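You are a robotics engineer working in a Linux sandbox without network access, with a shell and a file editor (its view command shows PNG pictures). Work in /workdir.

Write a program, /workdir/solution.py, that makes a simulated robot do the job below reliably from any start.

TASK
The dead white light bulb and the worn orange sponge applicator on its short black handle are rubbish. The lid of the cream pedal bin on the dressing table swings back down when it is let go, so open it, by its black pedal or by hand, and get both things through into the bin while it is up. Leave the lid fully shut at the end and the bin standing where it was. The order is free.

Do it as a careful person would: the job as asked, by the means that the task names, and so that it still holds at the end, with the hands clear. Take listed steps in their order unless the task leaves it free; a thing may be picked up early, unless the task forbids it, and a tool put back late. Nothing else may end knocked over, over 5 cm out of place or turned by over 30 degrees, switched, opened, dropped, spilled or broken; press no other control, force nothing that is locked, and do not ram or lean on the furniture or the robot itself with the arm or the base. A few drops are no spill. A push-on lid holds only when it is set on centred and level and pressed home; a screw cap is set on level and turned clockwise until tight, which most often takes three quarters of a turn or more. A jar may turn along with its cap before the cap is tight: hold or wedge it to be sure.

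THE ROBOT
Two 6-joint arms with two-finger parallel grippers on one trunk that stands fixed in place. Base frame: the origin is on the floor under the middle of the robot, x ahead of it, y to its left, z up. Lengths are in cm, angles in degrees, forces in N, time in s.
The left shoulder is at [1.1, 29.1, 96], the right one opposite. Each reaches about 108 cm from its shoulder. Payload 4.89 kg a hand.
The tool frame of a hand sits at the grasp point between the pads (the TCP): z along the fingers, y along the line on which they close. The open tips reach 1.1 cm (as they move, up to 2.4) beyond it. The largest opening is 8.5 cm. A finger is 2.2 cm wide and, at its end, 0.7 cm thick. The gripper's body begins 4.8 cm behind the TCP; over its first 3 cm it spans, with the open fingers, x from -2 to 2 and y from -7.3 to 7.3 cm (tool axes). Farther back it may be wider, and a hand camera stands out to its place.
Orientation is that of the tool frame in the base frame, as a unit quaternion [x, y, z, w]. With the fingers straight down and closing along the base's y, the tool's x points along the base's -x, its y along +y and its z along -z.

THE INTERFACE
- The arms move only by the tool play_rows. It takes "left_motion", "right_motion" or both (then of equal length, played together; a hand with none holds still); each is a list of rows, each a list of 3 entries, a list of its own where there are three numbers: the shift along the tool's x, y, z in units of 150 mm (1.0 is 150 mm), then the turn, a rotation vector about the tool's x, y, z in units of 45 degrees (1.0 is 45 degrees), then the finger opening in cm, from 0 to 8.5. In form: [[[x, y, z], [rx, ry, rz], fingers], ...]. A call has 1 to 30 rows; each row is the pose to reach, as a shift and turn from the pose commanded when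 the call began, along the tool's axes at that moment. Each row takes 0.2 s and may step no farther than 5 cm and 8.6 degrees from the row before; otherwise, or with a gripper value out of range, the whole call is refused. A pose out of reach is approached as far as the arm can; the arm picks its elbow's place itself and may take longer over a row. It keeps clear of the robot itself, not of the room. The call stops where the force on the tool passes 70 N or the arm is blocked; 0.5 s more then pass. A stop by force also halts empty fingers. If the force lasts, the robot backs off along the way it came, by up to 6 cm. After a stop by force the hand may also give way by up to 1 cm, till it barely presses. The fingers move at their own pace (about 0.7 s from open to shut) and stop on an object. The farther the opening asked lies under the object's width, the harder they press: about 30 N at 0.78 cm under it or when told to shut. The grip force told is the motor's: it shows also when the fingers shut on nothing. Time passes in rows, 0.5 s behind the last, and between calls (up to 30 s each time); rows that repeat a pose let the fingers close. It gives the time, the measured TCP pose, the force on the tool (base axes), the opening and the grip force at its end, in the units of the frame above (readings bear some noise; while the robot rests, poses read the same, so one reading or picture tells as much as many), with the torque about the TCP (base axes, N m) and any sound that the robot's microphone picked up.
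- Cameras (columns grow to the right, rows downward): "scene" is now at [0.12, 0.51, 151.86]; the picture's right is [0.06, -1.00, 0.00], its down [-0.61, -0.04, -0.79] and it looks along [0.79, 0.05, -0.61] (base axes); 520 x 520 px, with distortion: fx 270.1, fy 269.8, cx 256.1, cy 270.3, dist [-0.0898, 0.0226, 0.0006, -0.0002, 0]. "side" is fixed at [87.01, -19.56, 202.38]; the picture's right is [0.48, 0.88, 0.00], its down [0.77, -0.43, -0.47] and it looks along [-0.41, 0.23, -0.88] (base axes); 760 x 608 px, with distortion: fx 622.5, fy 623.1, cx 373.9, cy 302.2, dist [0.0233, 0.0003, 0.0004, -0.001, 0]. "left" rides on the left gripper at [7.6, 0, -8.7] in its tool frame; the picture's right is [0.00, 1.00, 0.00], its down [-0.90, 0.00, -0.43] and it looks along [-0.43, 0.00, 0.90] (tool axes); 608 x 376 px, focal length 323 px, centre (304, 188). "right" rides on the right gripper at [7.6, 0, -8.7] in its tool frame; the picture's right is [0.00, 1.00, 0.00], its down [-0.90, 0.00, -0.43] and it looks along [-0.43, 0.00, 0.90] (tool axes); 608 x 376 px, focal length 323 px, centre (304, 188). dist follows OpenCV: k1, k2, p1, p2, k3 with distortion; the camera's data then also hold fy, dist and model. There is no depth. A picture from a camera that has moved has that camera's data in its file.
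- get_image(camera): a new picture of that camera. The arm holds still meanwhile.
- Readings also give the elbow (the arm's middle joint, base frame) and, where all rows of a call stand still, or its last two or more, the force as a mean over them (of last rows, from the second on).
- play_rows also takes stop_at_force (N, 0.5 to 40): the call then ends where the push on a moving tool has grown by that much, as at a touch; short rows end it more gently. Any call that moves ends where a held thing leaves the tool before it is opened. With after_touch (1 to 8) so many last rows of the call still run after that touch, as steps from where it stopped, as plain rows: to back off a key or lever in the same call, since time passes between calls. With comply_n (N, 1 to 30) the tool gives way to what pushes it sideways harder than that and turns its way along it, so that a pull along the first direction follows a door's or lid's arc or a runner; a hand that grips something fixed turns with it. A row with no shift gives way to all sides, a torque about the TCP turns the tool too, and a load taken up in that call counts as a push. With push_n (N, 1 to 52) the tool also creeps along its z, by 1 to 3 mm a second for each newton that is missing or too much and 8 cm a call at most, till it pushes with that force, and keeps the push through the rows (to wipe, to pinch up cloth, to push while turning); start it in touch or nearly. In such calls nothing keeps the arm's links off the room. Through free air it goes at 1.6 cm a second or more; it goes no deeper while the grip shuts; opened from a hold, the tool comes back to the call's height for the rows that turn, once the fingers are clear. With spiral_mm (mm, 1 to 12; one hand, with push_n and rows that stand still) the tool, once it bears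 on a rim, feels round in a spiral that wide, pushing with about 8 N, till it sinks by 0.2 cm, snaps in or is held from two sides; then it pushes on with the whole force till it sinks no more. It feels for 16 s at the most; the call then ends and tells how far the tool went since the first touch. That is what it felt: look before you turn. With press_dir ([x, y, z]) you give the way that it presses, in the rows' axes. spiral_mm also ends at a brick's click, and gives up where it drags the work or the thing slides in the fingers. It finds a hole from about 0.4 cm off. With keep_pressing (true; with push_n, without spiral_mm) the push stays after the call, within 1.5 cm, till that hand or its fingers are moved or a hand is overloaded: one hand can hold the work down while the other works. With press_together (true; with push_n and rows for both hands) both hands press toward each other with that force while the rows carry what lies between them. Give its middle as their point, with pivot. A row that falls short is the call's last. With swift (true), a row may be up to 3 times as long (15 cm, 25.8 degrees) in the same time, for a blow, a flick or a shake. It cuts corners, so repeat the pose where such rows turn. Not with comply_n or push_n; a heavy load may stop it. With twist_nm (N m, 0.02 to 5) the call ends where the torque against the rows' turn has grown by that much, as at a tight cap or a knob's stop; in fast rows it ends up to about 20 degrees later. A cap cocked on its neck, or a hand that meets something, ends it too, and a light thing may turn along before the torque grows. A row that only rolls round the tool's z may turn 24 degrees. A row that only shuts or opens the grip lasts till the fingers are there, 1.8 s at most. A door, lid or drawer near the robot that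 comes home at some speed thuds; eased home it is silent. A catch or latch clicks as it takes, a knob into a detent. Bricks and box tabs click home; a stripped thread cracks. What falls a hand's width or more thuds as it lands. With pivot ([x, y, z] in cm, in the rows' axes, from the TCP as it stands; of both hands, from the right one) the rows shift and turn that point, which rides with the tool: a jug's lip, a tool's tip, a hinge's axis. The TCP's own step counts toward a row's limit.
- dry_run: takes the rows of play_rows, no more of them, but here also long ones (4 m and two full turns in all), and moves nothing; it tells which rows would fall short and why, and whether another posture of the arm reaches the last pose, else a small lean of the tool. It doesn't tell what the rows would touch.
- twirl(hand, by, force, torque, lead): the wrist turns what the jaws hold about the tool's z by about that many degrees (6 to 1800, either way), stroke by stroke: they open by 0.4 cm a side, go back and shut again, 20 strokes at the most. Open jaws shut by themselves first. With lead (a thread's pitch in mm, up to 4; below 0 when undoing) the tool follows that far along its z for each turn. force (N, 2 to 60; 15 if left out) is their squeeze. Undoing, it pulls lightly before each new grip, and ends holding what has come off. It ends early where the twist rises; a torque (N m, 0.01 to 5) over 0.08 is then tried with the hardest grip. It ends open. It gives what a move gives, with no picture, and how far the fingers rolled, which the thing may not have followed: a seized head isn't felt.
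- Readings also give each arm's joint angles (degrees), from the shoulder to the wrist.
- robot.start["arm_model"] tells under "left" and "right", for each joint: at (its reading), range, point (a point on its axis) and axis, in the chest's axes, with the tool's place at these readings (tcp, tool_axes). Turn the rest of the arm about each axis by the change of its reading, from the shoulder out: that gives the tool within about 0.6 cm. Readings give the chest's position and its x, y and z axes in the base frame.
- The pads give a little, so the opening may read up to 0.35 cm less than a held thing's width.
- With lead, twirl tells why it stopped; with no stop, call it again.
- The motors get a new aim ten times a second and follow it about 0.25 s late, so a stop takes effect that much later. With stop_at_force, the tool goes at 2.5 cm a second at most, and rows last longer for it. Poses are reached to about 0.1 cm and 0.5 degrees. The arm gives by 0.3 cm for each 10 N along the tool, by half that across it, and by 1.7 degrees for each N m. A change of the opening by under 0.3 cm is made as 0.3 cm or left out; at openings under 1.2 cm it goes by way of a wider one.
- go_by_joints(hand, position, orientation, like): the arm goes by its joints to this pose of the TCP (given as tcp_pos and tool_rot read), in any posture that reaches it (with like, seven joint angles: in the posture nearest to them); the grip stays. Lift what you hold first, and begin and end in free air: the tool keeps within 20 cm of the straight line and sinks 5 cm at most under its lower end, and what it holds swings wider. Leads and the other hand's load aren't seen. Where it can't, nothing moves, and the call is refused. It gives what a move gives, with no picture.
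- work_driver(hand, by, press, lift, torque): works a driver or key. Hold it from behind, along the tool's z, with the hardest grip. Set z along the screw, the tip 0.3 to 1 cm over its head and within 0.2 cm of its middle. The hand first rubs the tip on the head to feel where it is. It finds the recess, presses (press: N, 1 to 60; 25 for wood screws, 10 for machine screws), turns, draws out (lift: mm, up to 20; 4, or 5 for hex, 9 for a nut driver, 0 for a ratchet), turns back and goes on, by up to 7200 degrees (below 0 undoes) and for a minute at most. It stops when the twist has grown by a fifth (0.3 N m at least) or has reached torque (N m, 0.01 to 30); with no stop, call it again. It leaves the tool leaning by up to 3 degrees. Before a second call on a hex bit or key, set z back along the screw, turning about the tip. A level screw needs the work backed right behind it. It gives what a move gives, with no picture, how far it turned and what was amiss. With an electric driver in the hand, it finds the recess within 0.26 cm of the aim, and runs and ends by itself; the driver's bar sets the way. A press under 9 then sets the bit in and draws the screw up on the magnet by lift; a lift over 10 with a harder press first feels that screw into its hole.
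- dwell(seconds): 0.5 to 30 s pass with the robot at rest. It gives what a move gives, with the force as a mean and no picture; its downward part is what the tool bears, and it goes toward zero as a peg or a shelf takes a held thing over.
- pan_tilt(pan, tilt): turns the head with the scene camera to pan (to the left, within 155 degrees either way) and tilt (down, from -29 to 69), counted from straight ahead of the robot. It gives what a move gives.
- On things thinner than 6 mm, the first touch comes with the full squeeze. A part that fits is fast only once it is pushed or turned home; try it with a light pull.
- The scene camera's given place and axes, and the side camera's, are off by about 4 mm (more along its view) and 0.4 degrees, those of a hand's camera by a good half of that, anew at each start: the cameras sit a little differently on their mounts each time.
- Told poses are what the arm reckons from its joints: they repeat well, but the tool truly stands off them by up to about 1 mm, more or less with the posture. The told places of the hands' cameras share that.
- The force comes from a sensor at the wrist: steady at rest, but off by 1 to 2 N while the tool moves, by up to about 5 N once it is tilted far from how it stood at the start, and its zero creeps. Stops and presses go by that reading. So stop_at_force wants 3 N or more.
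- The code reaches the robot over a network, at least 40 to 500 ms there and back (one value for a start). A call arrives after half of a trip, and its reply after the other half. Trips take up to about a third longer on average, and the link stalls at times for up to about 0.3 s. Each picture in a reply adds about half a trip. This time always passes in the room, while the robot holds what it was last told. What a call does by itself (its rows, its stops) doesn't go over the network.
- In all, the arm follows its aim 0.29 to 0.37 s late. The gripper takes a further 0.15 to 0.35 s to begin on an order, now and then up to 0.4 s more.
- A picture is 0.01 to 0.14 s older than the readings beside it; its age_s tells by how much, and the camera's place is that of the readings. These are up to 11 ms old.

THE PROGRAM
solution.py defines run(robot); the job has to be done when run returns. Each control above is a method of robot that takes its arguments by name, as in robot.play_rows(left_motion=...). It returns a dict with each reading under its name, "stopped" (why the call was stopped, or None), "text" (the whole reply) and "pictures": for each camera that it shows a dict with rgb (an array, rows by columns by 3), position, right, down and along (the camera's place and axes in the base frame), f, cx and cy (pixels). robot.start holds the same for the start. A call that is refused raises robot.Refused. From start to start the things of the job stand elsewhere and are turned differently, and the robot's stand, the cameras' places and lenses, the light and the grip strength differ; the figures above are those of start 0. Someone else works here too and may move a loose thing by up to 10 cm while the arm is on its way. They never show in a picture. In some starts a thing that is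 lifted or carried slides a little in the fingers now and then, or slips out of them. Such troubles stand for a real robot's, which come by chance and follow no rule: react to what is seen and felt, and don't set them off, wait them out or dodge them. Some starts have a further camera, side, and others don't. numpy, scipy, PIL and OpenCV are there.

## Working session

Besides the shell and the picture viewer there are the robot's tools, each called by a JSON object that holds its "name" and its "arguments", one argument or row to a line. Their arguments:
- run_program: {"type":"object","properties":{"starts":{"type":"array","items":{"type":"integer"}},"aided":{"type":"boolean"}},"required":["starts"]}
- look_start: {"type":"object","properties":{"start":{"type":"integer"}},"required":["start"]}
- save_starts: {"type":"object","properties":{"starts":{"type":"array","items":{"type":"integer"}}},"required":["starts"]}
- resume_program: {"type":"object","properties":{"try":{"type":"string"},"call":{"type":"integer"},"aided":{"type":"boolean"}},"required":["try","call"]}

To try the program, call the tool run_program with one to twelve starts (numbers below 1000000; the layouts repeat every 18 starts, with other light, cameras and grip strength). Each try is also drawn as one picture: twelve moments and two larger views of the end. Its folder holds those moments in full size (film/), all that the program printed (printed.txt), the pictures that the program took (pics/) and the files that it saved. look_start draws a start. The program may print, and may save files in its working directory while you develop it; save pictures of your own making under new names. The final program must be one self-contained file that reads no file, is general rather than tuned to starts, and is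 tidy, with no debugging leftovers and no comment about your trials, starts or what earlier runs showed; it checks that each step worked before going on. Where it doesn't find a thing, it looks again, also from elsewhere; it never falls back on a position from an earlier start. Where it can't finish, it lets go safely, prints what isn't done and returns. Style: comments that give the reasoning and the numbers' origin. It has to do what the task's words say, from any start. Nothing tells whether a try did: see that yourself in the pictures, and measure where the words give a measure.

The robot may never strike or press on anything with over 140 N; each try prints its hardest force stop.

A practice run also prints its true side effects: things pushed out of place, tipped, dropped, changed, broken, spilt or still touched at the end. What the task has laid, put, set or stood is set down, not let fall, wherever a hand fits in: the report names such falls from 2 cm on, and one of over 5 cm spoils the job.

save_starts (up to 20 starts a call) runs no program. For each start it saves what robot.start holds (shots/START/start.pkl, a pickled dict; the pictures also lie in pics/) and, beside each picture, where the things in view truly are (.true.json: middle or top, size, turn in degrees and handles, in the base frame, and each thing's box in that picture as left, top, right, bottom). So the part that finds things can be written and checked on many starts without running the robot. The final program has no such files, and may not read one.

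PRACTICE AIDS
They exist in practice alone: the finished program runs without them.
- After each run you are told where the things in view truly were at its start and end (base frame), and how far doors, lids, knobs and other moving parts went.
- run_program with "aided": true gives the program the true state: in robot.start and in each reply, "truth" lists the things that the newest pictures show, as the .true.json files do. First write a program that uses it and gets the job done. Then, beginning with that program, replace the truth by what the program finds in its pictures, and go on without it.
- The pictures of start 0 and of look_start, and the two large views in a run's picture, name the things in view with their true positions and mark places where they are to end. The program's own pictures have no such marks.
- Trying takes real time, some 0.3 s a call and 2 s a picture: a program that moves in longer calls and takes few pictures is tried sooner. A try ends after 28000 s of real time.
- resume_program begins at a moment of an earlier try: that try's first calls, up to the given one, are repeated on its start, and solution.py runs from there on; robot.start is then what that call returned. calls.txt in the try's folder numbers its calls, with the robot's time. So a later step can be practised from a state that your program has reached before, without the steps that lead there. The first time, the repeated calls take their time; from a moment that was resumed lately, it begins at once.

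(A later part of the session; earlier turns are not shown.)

View /tmp/m_scene0.png

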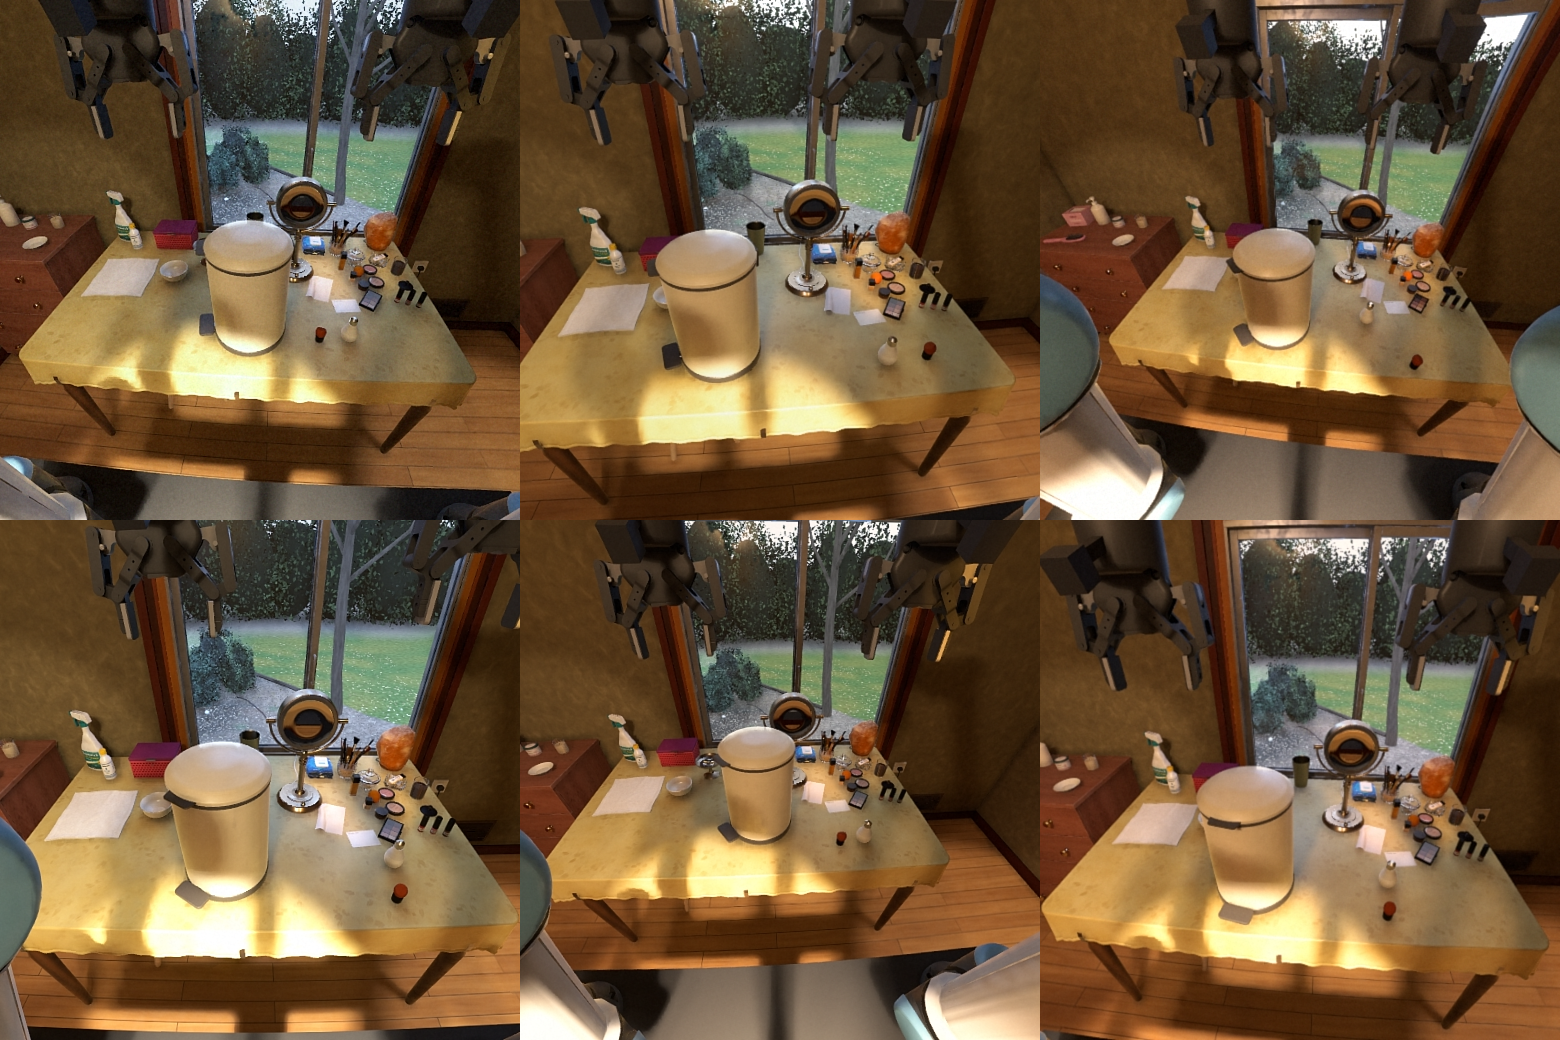

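View /tmp/m_scene1.png

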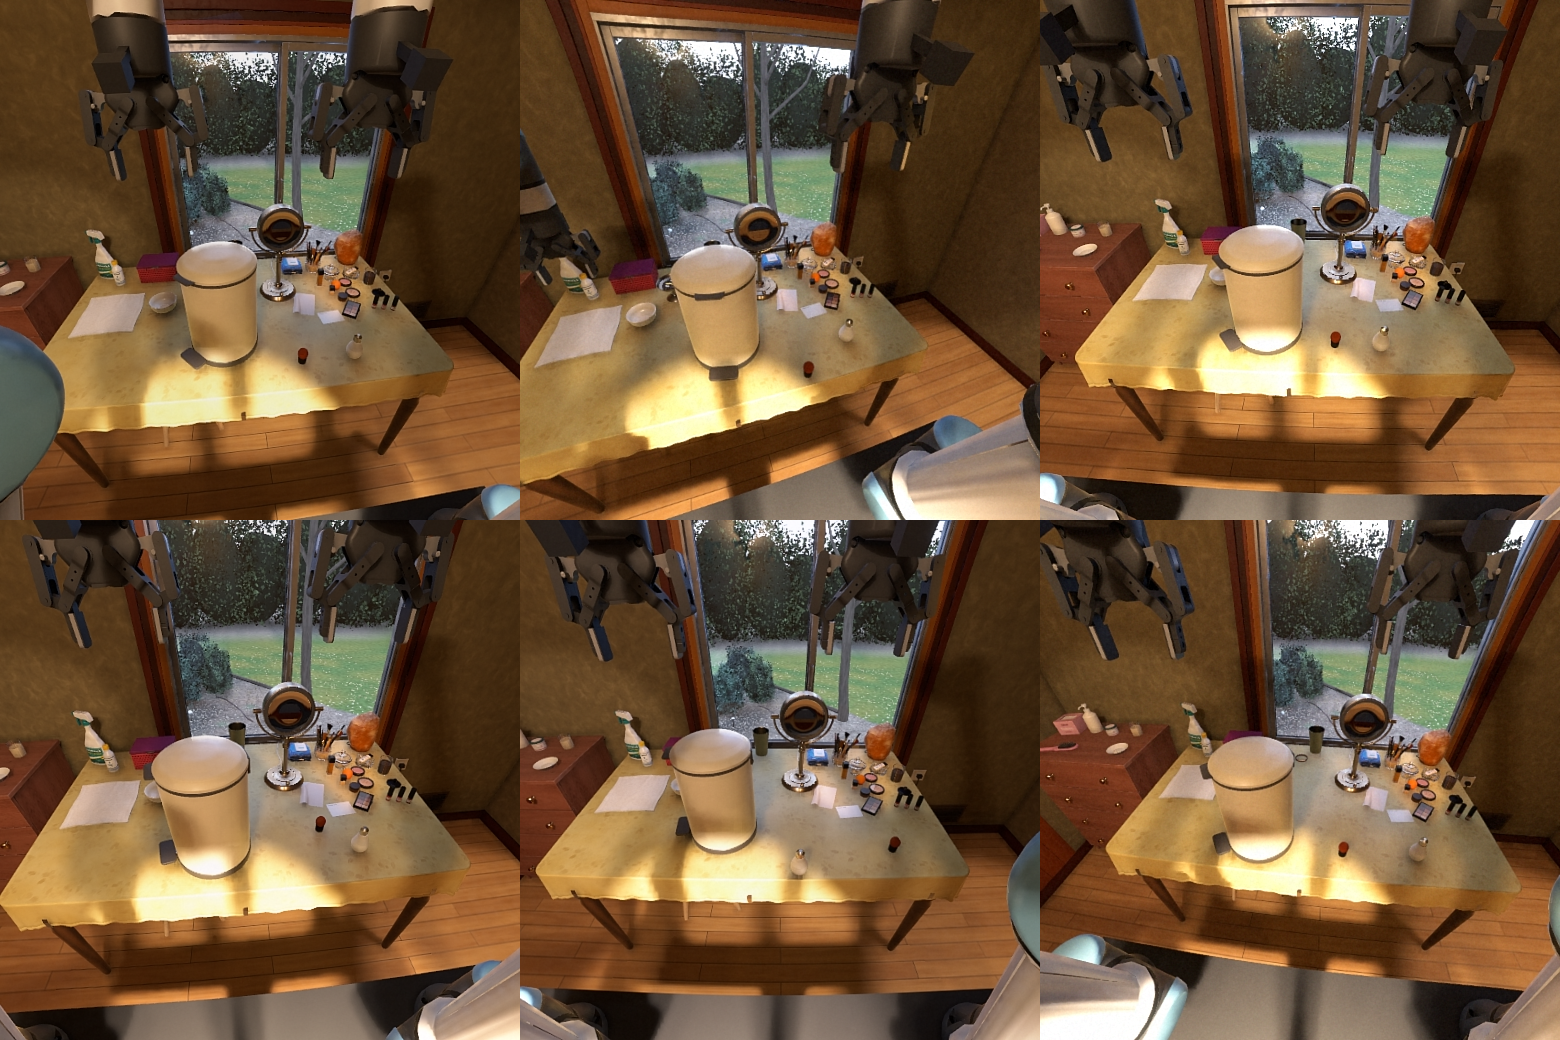

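View /tmp/m_scene2.png

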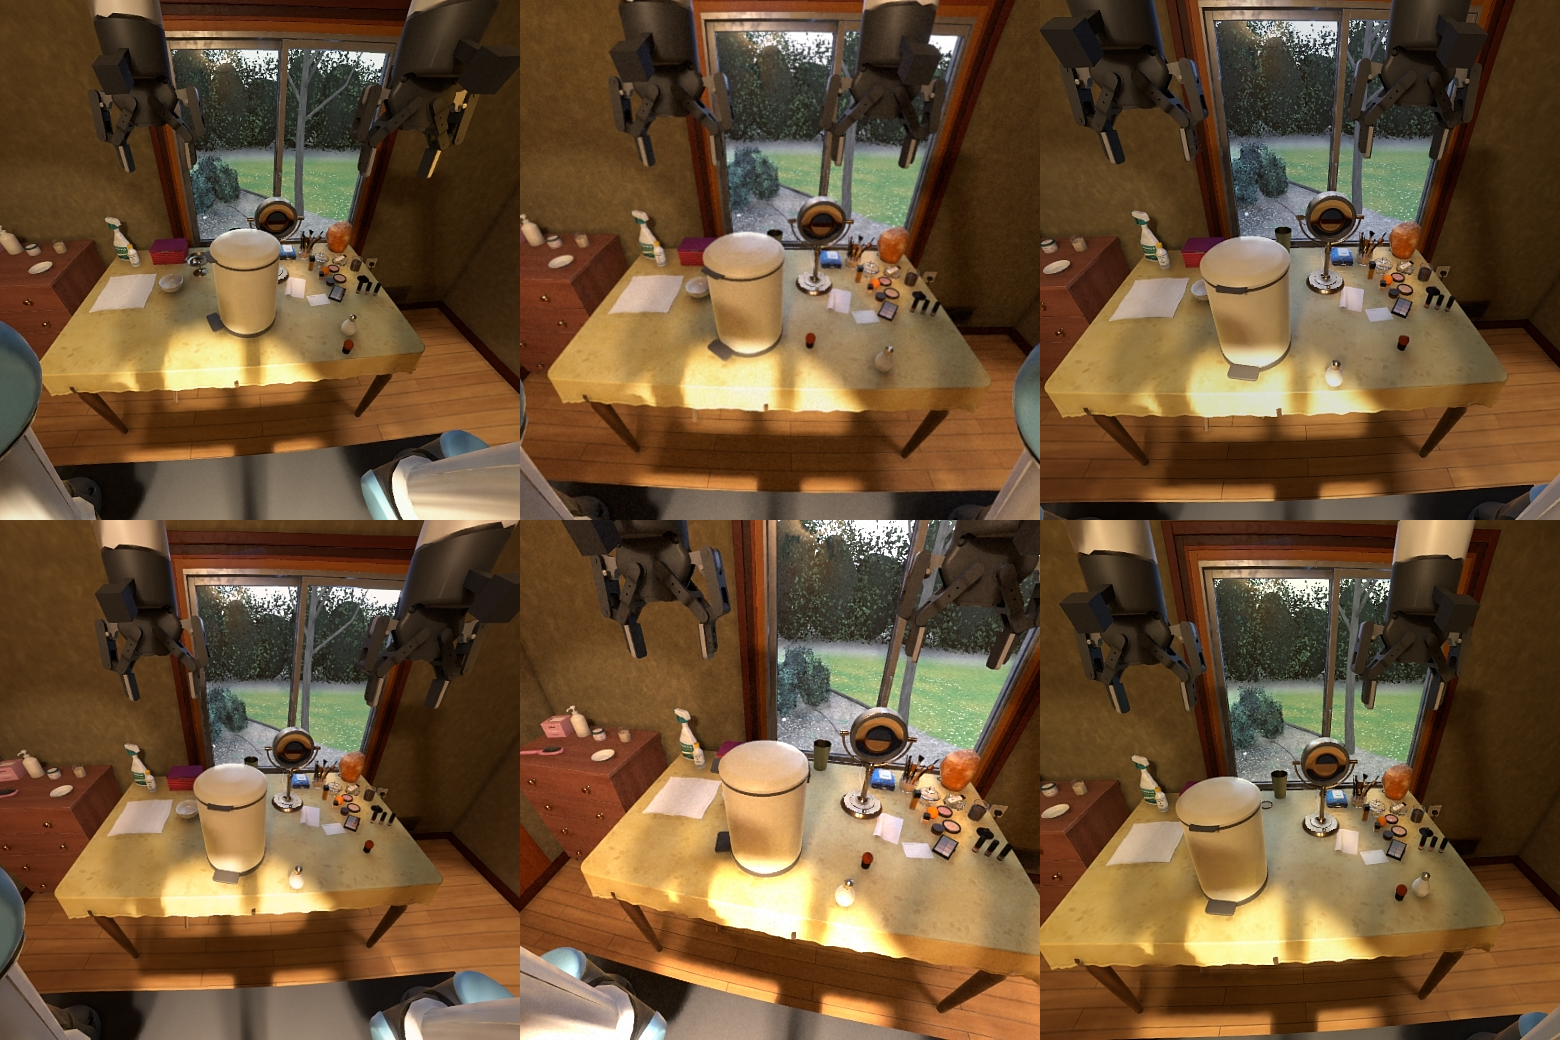

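View /tmp/m_right0.png

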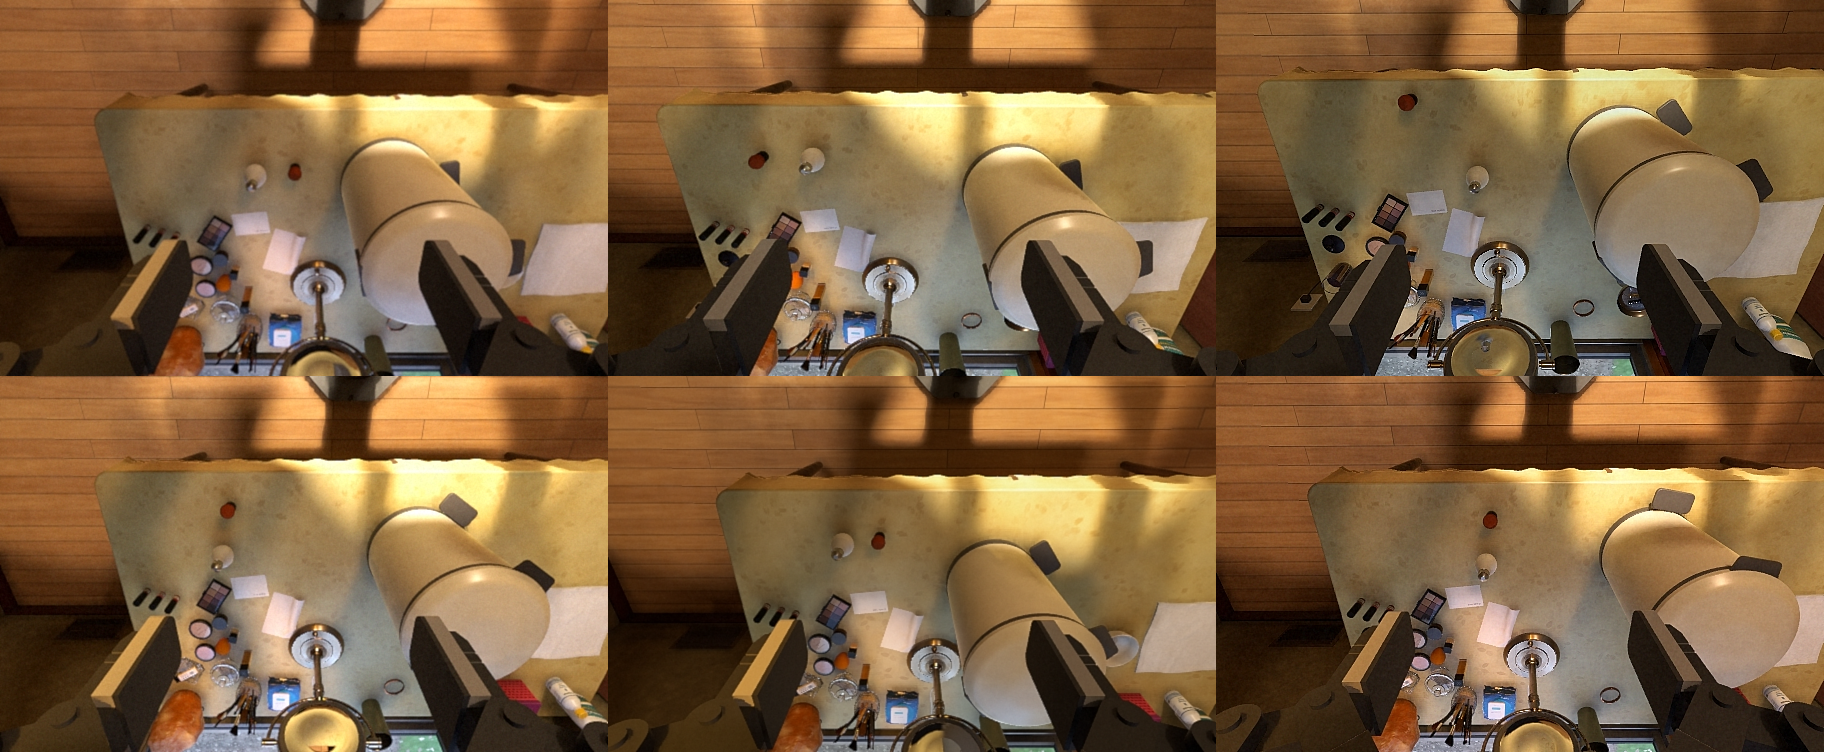

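```bash
cd /workdir; python3 -c "
from PIL import Image
import json
out=Image.new('RGB',(1600,1000))
def box(s,c,n):
    for t in json.load(open(f'shots/{s}/pics/000_{c}.true.json'))['things']:
        if t['name']==n: return t['box']
k=0
for s,c in [(0,'side'),(1,'scene'),(3,'scene'),(7,'left')]:
    im=Image.open(f'shots/{s}/pics/000_{c}.png')
    for j,n in enumerate(['warm white light bulb','sponge applicator']):
        b=box(s,c,n)
        if b is None: continue
        cx,cy=(b[0]+b[2])//2,(b[1]+b[3])//2
        out.paste(im.crop((cx-25,cy-25,cx+25,cy+25)).resize((400,400),Image.BICUBIC),(k*400,j*400))
    k+=1
out.crop((0,0,1600,800)).save('/tmp/z.png')
"
```

```text
Traceback (most recent call last):
  File "<string>", line 12, in <module>
    b=box(s,c,n)
  File "<string>", line 7, in box
    if t['name']==n: return t['box']
                            ~^^^^^^^
KeyError: 'box'
```

View /tmp/z.png

```text
The path /tmp/z.png does not exist. Please provide a valid path.
```

View /tmp/m_left1.png

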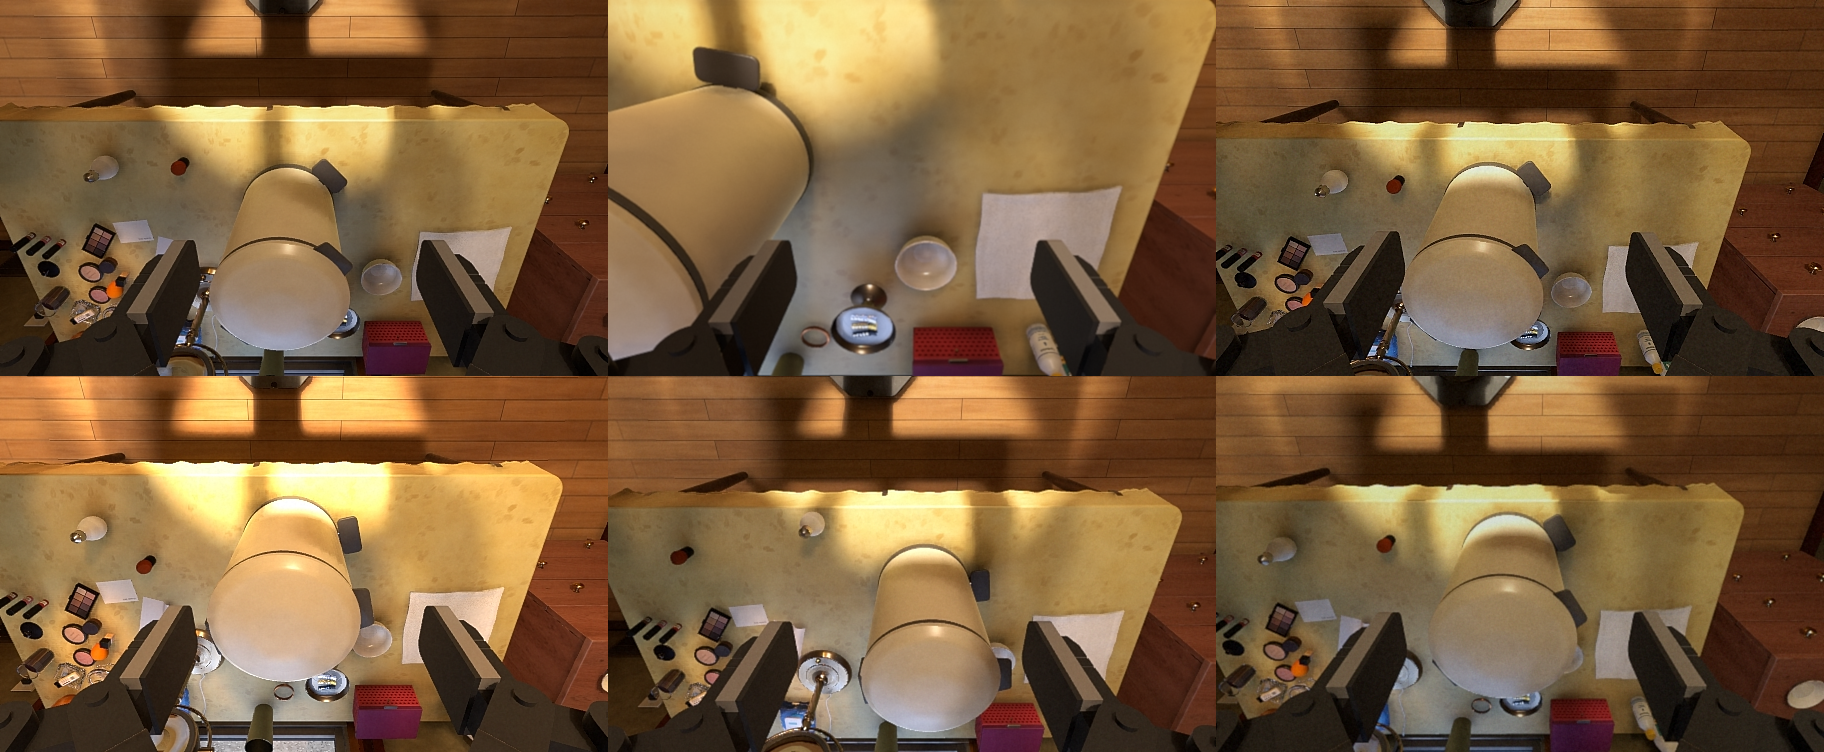

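View /tmp/m_side1.png

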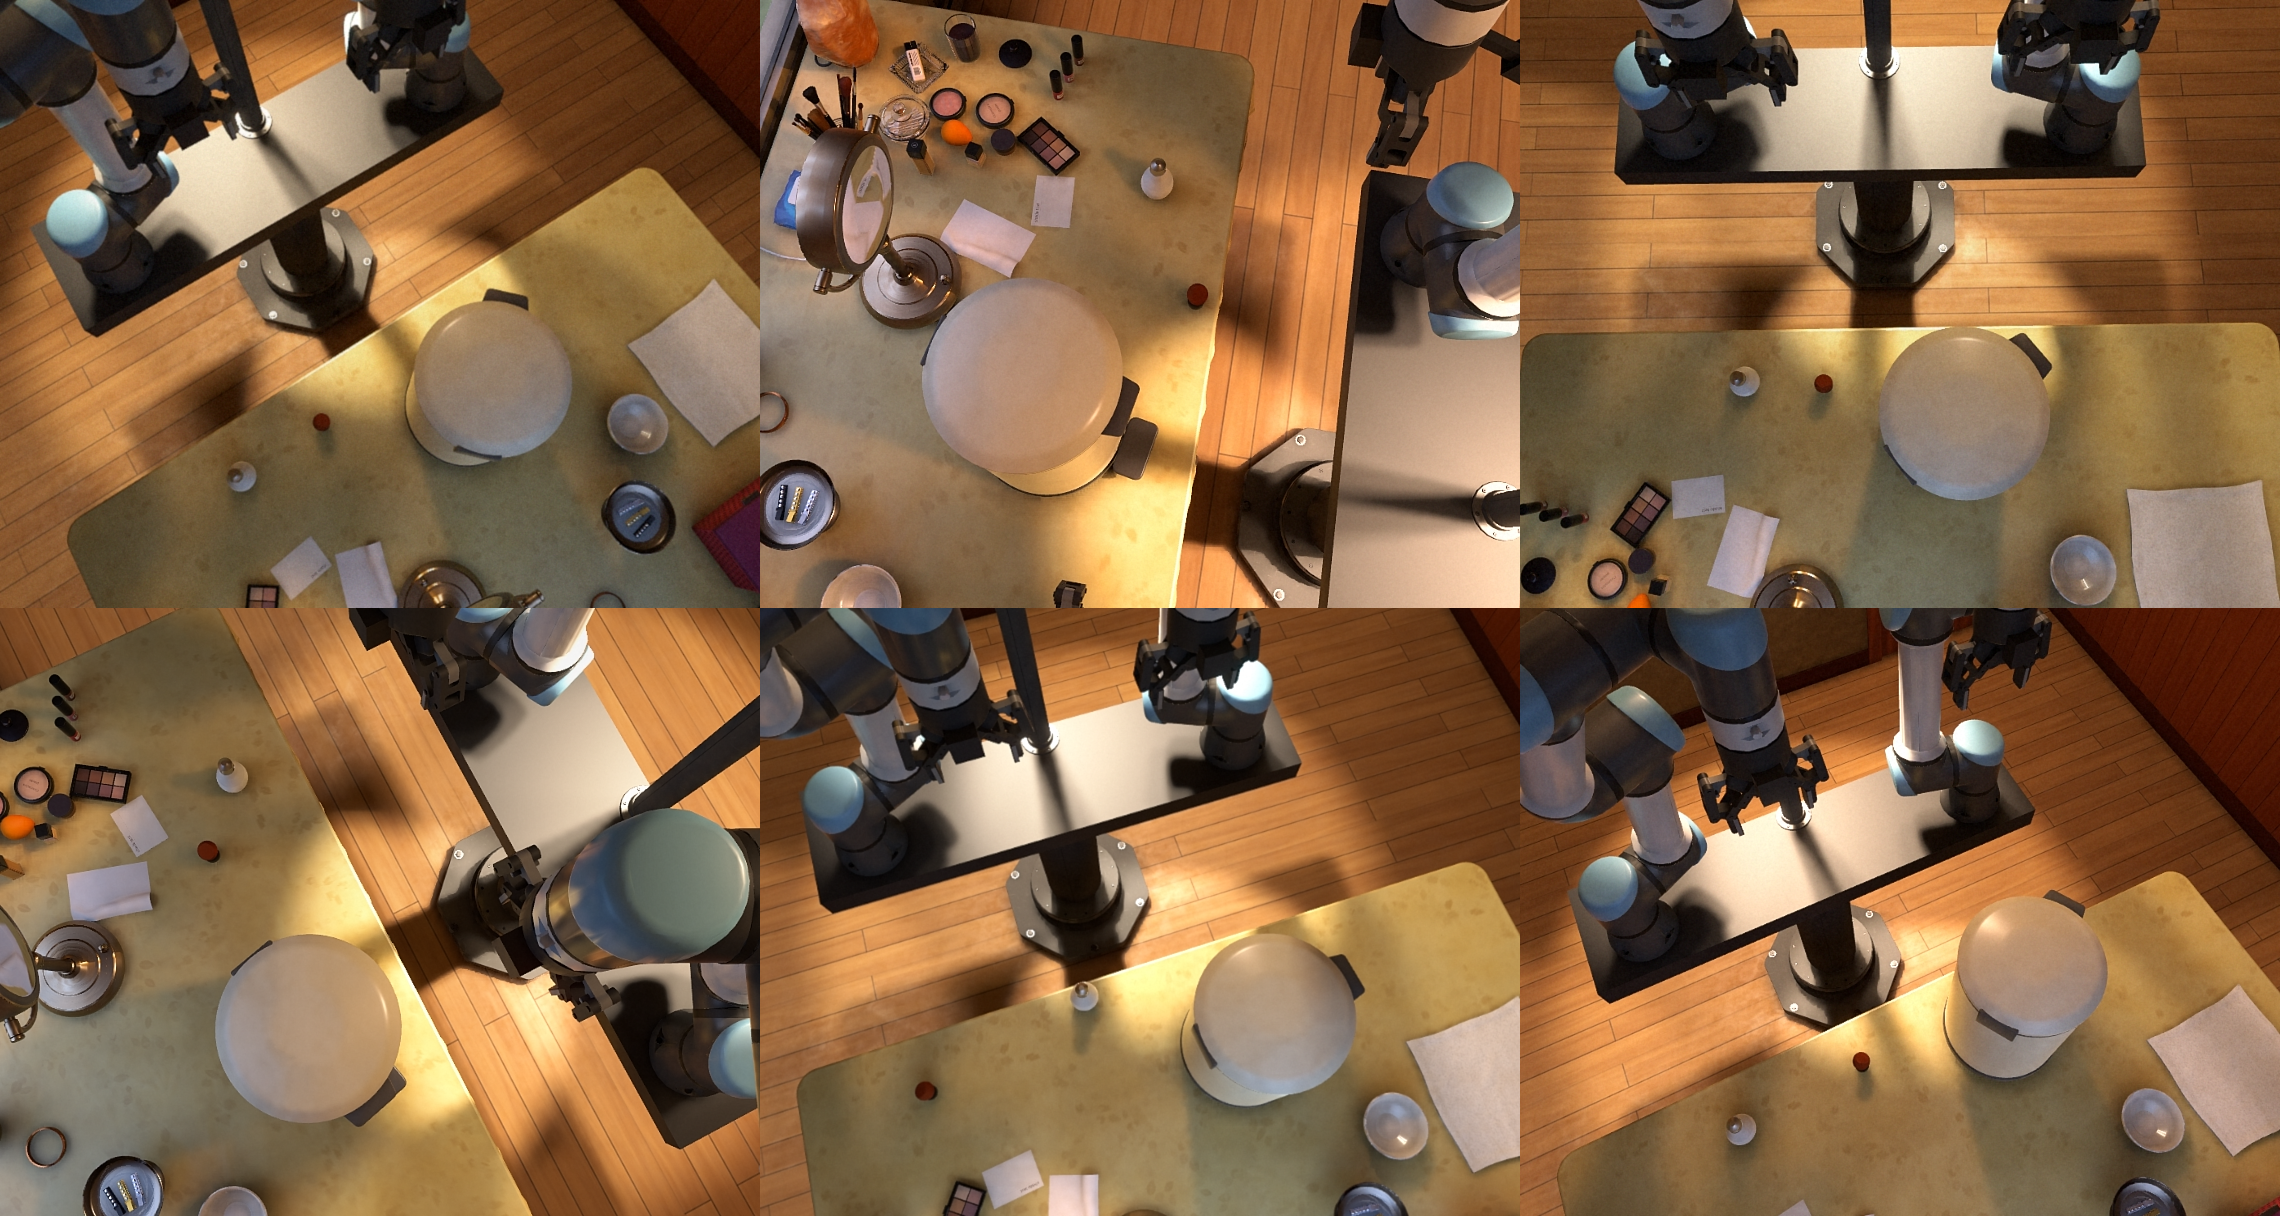

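```bash
mkdir -p /workdir/dev; cd /workdir/dev; cat > util.py <<'E'
import json,pickle,numpy as np,cv2
from PIL import Image
def load(s): return pickle.load(open(f'/workdir/shots/{s}/start.pkl','rb'))
def truth(s):
    T={}
    for c in ['scene','left','right','side']:
        try:
            for t in json.load(open(f'/workdir/shots/{s}/pics/000_{c}.true.json'))['things']: T[t['name']]=t
        except FileNotFoundError: pass
    return T
def loadpic(p):
    d=json.load(open(p[:-4]+'.json')); d['rgb']=np.array(Image.open(p).convert('RGB'))
    for k in ['position','right','down','along']: d[k]=np.array(d[k],float)
    return d
def project(p,X):
    X=np.asarray(X,float)-p['position']
    z=X@p['along']; x=X@p['right']/z; y=X@p['down']/z
    if 'dist' in p:
        k1,k2,p1,p2,k3=p['dist']; r=x*x+y*y; g=1+r*(k1+r*(k2+r*k3))
        x,y=x*g+2*p1*x*y+p2*(r+2*x*x), y*g+p1*(r+2*y*y)+2*p2*x*y
    return np.stack([p['f']*x+p['cx'],p.get('fy',p['f'])*y+p['cy']],-1)
def ray(p,uv):
    K=np.array([[p['f'],0,p['cx']],[0,p.get('fy',p['f']),p['cy']],[0,0,1]])
    n=cv2.undistortPoints(np.array(uv,float).reshape(-1,1,2),K,np.array(p.get('dist',[0]*5),float)).reshape(-1,2)
    d=n[:,:1]*p['right']+n[:,1:]*p['down']+p['along']
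    return d/np.linalg.norm(d,axis=1,keepdims=True)
def onplane(p,uv,z):
    d=ray(p,uv); return p['position']+d*((z-p['position'][2])/d[:,2:])
def tri(obs):
    A=np.zeros((3,3));b=np.zeros(3)
    for p,uv in obs:
        d=ray(p,[uv])[0];M=np.eye(3)-np.outer(d,d);A+=M;b+=M@p['position']
    return np.linalg.solve(A,b)
def rect(p,c,ang,z,u0,u1,v0,v1,res):
    u,v=np.meshgrid(np.arange(u0,u1,res),np.arange(v0,v1,res))
    e=np.array([np.cos(ang),np.sin(ang)]);t=np.array([-e[1],e[0]])
    X=np.dstack([c[0]+u*e[0]+v*t[0],c[1]+u*e[1]+v*t[1],np.full_like(u,z)])
    uv=project(p,X).astype(np.float32)
    return cv2.remap(p['rgb'],uv[...,0],uv[...,1],cv2.INTER_CUBIC)
E
cat > a.py <<'E'
from util import *
rows=[]
for z in [77,78.5,80,111.1]:
  row=[]
  for s,c in [(7,'left'),(7,'side'),(7,'scene'),(7,'right'),(5,'left'),(5,'right')]:
    d=load(s);T=truth(s);b=T['pedal bin'];ang=np.radians(b['yaw']-90)
    im=rect(d['pictures'][c],b['centre'],ang,z,9,21,-7,7,0.05)
    for u in range(10,21,2): cv2.line(im,(int((u-9)*20),0),(int((u-9)*20),280),(0,255,0) ,1)
    for v in range(-6,7,2): cv2.line(im,(0,int((v+7)*20)),(8,int((v+7)*20)),(0,255,0),1)
    row.append(im)
  rows.append(np.hstack(row))
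Image.fromarray(np.vstack(rows)).save('/tmp/z.png')
E
python3 a.py
```

```text
(no output)
```

View /tmp/z.png

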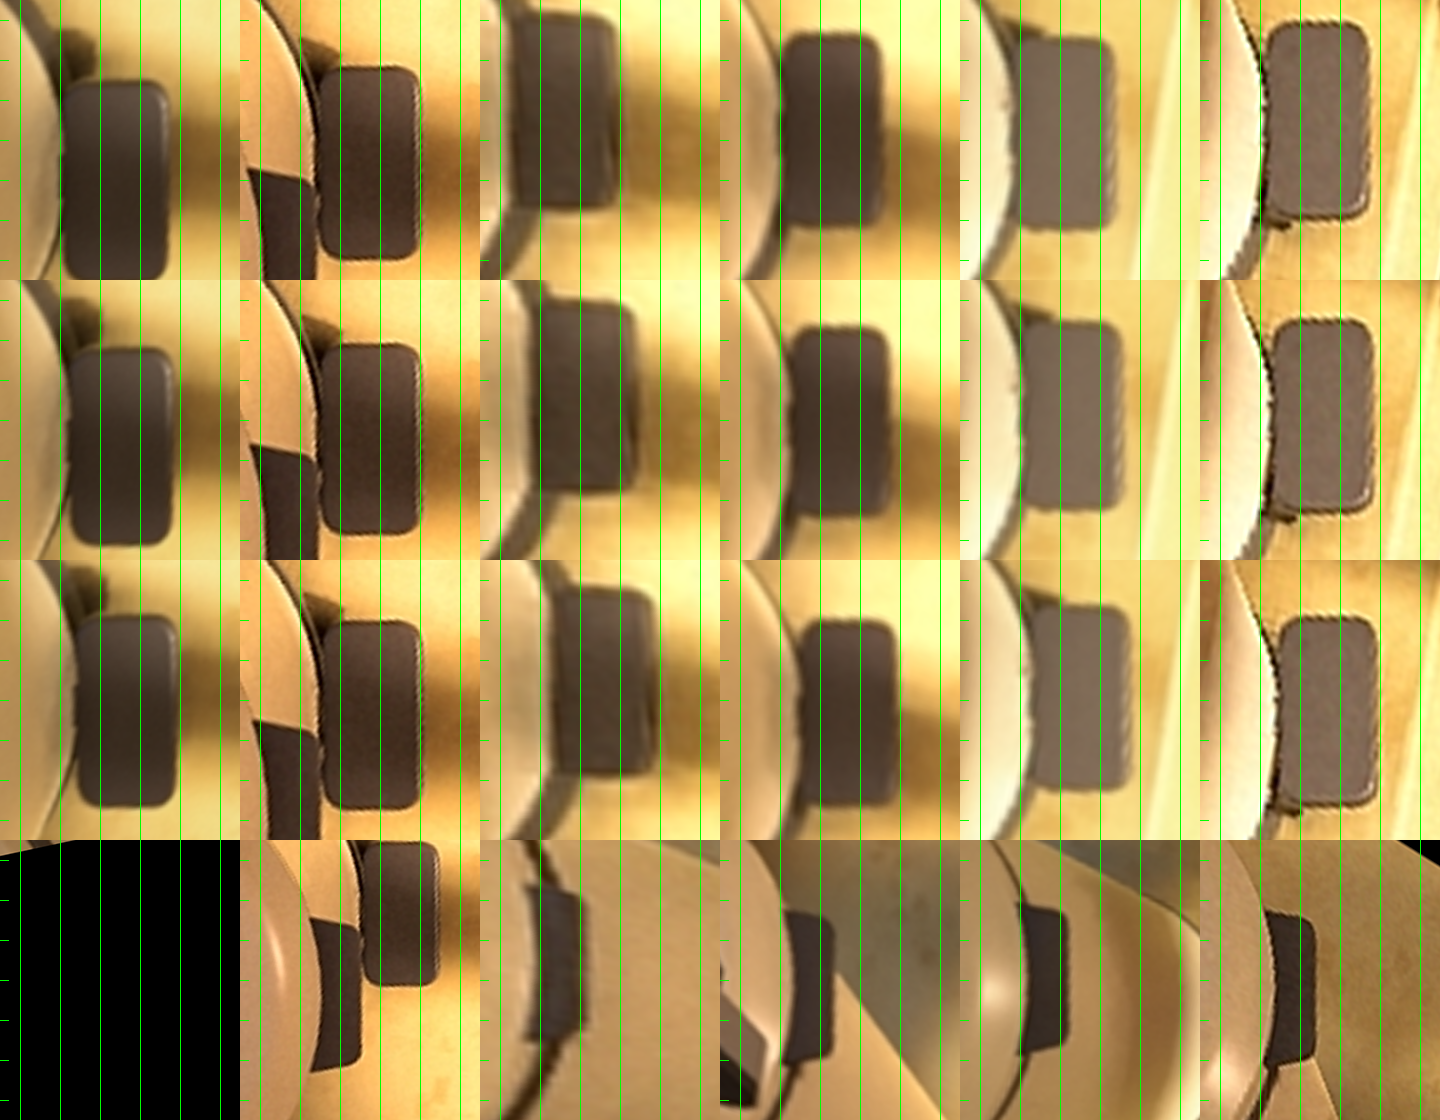

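```bash
cd /workdir/dev; cat > lib0.py <<'E'
import numpy as np, cv2
from scipy.spatial.transform import Rotation as Rot
def unit(v):
    v=np.asarray(v,float); return v/np.linalg.norm(v)
def frame(z,x):
    z=unit(z); x=unit(np.asarray(x,float)-z*np.dot(x,z)); return np.column_stack([x,np.cross(z,x),z])
class Bot:
    def __init__(s,robot):
        s.r=robot; s.now=robot.start; s.grip={'left':8.5,'right':8.5}
    def pose(s,h): return np.array(s.now[h+'_tcp_pos']),Rot.from_quat(s.now[h+'_tool_rot']).as_matrix()
    def move(s,h,p=None,R=None,grip=None,step=4.0,n=None,**kw):
        p0,R0=s.pose(h)
        p=p0 if p is None else np.asarray(p,float); R=R0 if R is None else R
        if grip is not None: s.grip[h]=grip
        rv=Rot.from_matrix(R0.T@R).as_rotvec(degrees=True)
        n=n or int(max(1,np.ceil(np.linalg.norm(p-p0)/step),np.ceil(np.linalg.norm(rv)/8)))
        n=min(n,30)
        rows=[[list(R0.T@(p-p0)*k/n/15),list(rv*k/n/45),s.grip[h]] for k in range(1,n+1)]
        s.now=s.r.play_rows(**{h+'_motion':rows},**kw)
        if s.now['stopped']: print('stopped',s.now['stopped'])
        return s.now
    def look(s,c):
        r=s.r.get_image(camera=c); s.last=r; return r['pictures'][c]
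def things(r): return {t['name']:t for t in r['truth']} if not isinstance(r['truth'],dict) else {t['name']:t for t in r['truth']['things']}
E
cat > e1.py <<'E'
def run(robot):
    b=Bot(robot); T=things(robot.start); print(T)
    c=np.array(T['pedal bin lid']['centre']); h=np.array(T['pedal bin lid']['handles'][0]); e=unit([*(h-c)[:2],0]); c=np.array([*T['pedal bin']['centre'][:2],0])
    up=np.array([0,0,1.])
    t=np.radians(22); R=frame(-up*np.cos(t)-e*np.sin(t),e)
    r=b.move('left',c+e*30+up*125,R); print(r['text'],list(r['pictures']))
    b.look('left'); print(b.last['text'])
    r=b.move('left',c+e*24+up*100,R); b.look('left')
    r=b.move('left',c+e*19+up*88,R,grip=0); b.look('left')
    r=b.move('left',c+e*16.6+up*84.5,R); b.look('left');b.look('scene');print(r['text'])
    r=b.move('left',c+e*16.6+up*80,R,step=0.3,stop_at_force=3); print(r['text'])
    p,_=b.pose('left')
    for k in range(1,18):
        r=b.move('left',p-up*0.25*k,R,n=2)
        b.now=r=robot.dwell(seconds=0.5)
        b.look('scene'); TT=things(b.last)
        print(k,r['time'],r['left_tcp_pos'],r['left_ft_force'],r['left_torque'],TT['pedal bin lid']['now'],TT['pedal bin'])
        if r['left_ft_force'][2]>35 or TT['pedal bin']['tilt']>1: break
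    b.look('left');b.look('side');b.look('right')
    r=b.move('left',p+up*2,R,n=20); print(r['text'])
    for k in range(3):
        b.look('scene'); TT=things(b.last); print(b.last['time'],TT['pedal bin lid']['now'],TT['pedal bin'])
        print(robot.dwell(seconds=1)['text'][-200:])
    r=b.move('left',c+e*26+up*100,R)
E
cat lib0.py e1.py > ../solution.py
```

```text
(no output)
```

{"name": "run_program", "arguments": {
  "starts": [0],
  "aided": true
}}

```text
start 0: the program crashed; ended at 82 s after 60 calls; force stops 0; side effects: none; picture: runs/002_start0/film.png
truly, at the start (base frame, cm): pedal bin lid middle [63.6, 6.1, 112.3], turned to -0.0 degrees (shut 0.0, open 94.0); sponge applicator middle [59.4, -18.2, 79.1], turned 148.0 degrees; pedal bin middle [63.6, 6.0, 93.2], turned -169.0 degrees; warm white light bulb middle [60.5, -28.4, 81.2], turned 90.0 degrees
truly, at the end (base frame, cm): pedal bin lid middle [63.6, 6.1, 112.3], turned to -0.0 degrees (shut 0.0, open 94.0); sponge applicator middle [59.4, -18.2, 79.1], turned 148.0 degrees; pedal bin middle [63.6, 6.0, 93.2], turned -169.0 degrees; warm white light bulb middle [60.5, -28.4, 81.2], turned 90.0 degrees; pedal middle [60.9, 20.7, 79.9], turned to -0.0 degrees (shut 0.0, open 6.0); brush washing bowl middle [90.0, 41.0, 78.6], turned -90.0 degrees; hair clip middle [100.9, 28.5, 83.8], turned -96.0 degrees; silver hair clip arm middle [100.9, 28.5, 84.0], turned to -0.0 degrees (shut 0.0, open 24.0); hair clip middle [103.0, 28.5, 83.8], turned -88.0 degrees; gold hair clip arm middle [103.0, 28.5, 84.0], turned to -0.0 degrees (shut 0.0, open 24.0); pedestal dish middle [103.0, 28.5, 80.7], turned -90.0 degrees
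truly, parts that move: pedal bin lid turns from 0 (shut) to 94 (open) degrees: -0 at the start, -0 to 68.2 on the way, -0 at the end; pedal turns from 0 (shut) to 6 (open) degrees: -0 at the start, -0 to 6.5 on the way, -0 at the end; silver hair clip arm turns from 0 (shut) to 24 (open) degrees: -0 at the start, -0 to -0 on the way, -0 at the end; gold hair clip arm turns from 0 (shut) to 24 (open) degrees: -0 at the start, -0 to -0 on the way, -0 at the end
5]}
10 53.5 [60.55, 22.26, 80.61] [0.3, -0.6, 9.0] [0.11, -0.05, 0.03] 55.7 {'name': 'pedal bin', 'centre': [63.6, 6.0, 93.2], 'size': [25.0, 25.0, 34.5], 'yaw': -169.0, 'tilt': 0, 'foot_top_z': [76.0, 110.5]}
11 57.5 [60.54, 22.24, 80.2] [1.4, -2.2, 6.8] [0.16, -0.06, 0.02] 65.2 {'name': 'pedal bin', 'centre': [63.6, 6.0, 93.2], 'size': [25.0, 25.0, 34.5], 'yaw': -169.0, 'tilt': 0, 'foot_top_z': [76.0, 110.5]}
12 61.3 [60.53, 22.28, 80.06] [1.5, -3.8, 8.6] [0.1, -0.03, 0.01] 68.2 {'name': 'pedal bin', 'centre': [63.6, 6.0, 93.2], 'size': [25.0, 25.0, 34.5], 'yaw': -169.0, 'tilt': 0, 'foot_top_z': [76.0, 110.5]}
13 65.2 [60.53, 22.28, 80.05] [0.7, -7.0, 14.9] [0.03, -0.01, 0.01] 68.2 {'name': 'pedal bin', 'centre': [63.6, 6.0, 93.2], 'size': [25.0, 25.0, 34.5], 'yaw': -169.0, 'tilt': 0, 'foot_top_z': [76.0, 110.5]}
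14 69.2 [60.52, 22.28, 80.04] [-2.4, -7.5, 27.2] [0.02, 0.1, 0.01] 68.2 {'name': 'pedal bin', 'centre': [63.6, 6.0, 93.2], 'size': [25.0, 25.0, 34.5], 'yaw': -169.0, 'tilt': 0, 'foot_top_z': [76.0, 110.5]}
15 73.0 [60.53, 22.27, 80.03] [-6.7, -10.5, 46.9] [-0.04, 0.2, 0.04] 68.2 {'name': 'pedal bin', 'centre': [63.6, 6.0, 93.3], 'size': [25.0, 25.0, 34.5], 'yaw': -169.0, 'tilt': 0, 'foot_top_z': [76.0, 110.5]}
time: 81.0
left_tcp_pos: [60.37, 22.47, 83.15]
left_tool_rot: [0.628, 0.757, -0.119, 0.14]
left_ft_force: [0.1, -0.8, 0.3]
left_torque: [0.09, 0.0, -0.01]
left_grip_width: 0.0
left_grasp_force: 23.1
left_joint angles: [-2.7, 23.4, 0.0, 116.1, 142.2, 69.0, -81.6]
left_elbow: [22.91, 42.08, 134.99]
right_tcp_pos: [35.46, -15.72, 145.94]
right_tool_rot: [0.0, 1.0, -0.001, 0.0]
right_ft_force: [0.5, -0.2, 0.0]
right_torque: [0.04, 0.06, 0.0]
right_grip_width: 8.53
right_grasp_force: 0.1
right_joint angles: [21.9, 5.8, 0.0, 29.8, 35.6, 90.0, 22.0]
right_elbow: [9.7, -39.71, 138.33]
left joints allow a turn about the tool's z of: [90.0, -250.0]
chest position: [0.01, 0.02, 96.0]
chest axes: [[1.0, 0.0, 0.0], [0.0, 1.0, 0.0], [0.0, 0.0, 1.0]]
head pan, tilt: [3.4, 37.9]
heard: thud
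Traceback (most recent call last):
  File "solution.py", line 46, in run
    b.look('scene'); TT=things(b.last); print(b.last['time'],TT['pedal bin lid']['now'],TT['pedal bin'])
                                              ~~~~~~^^^^^^^^
KeyError: 'time'
```

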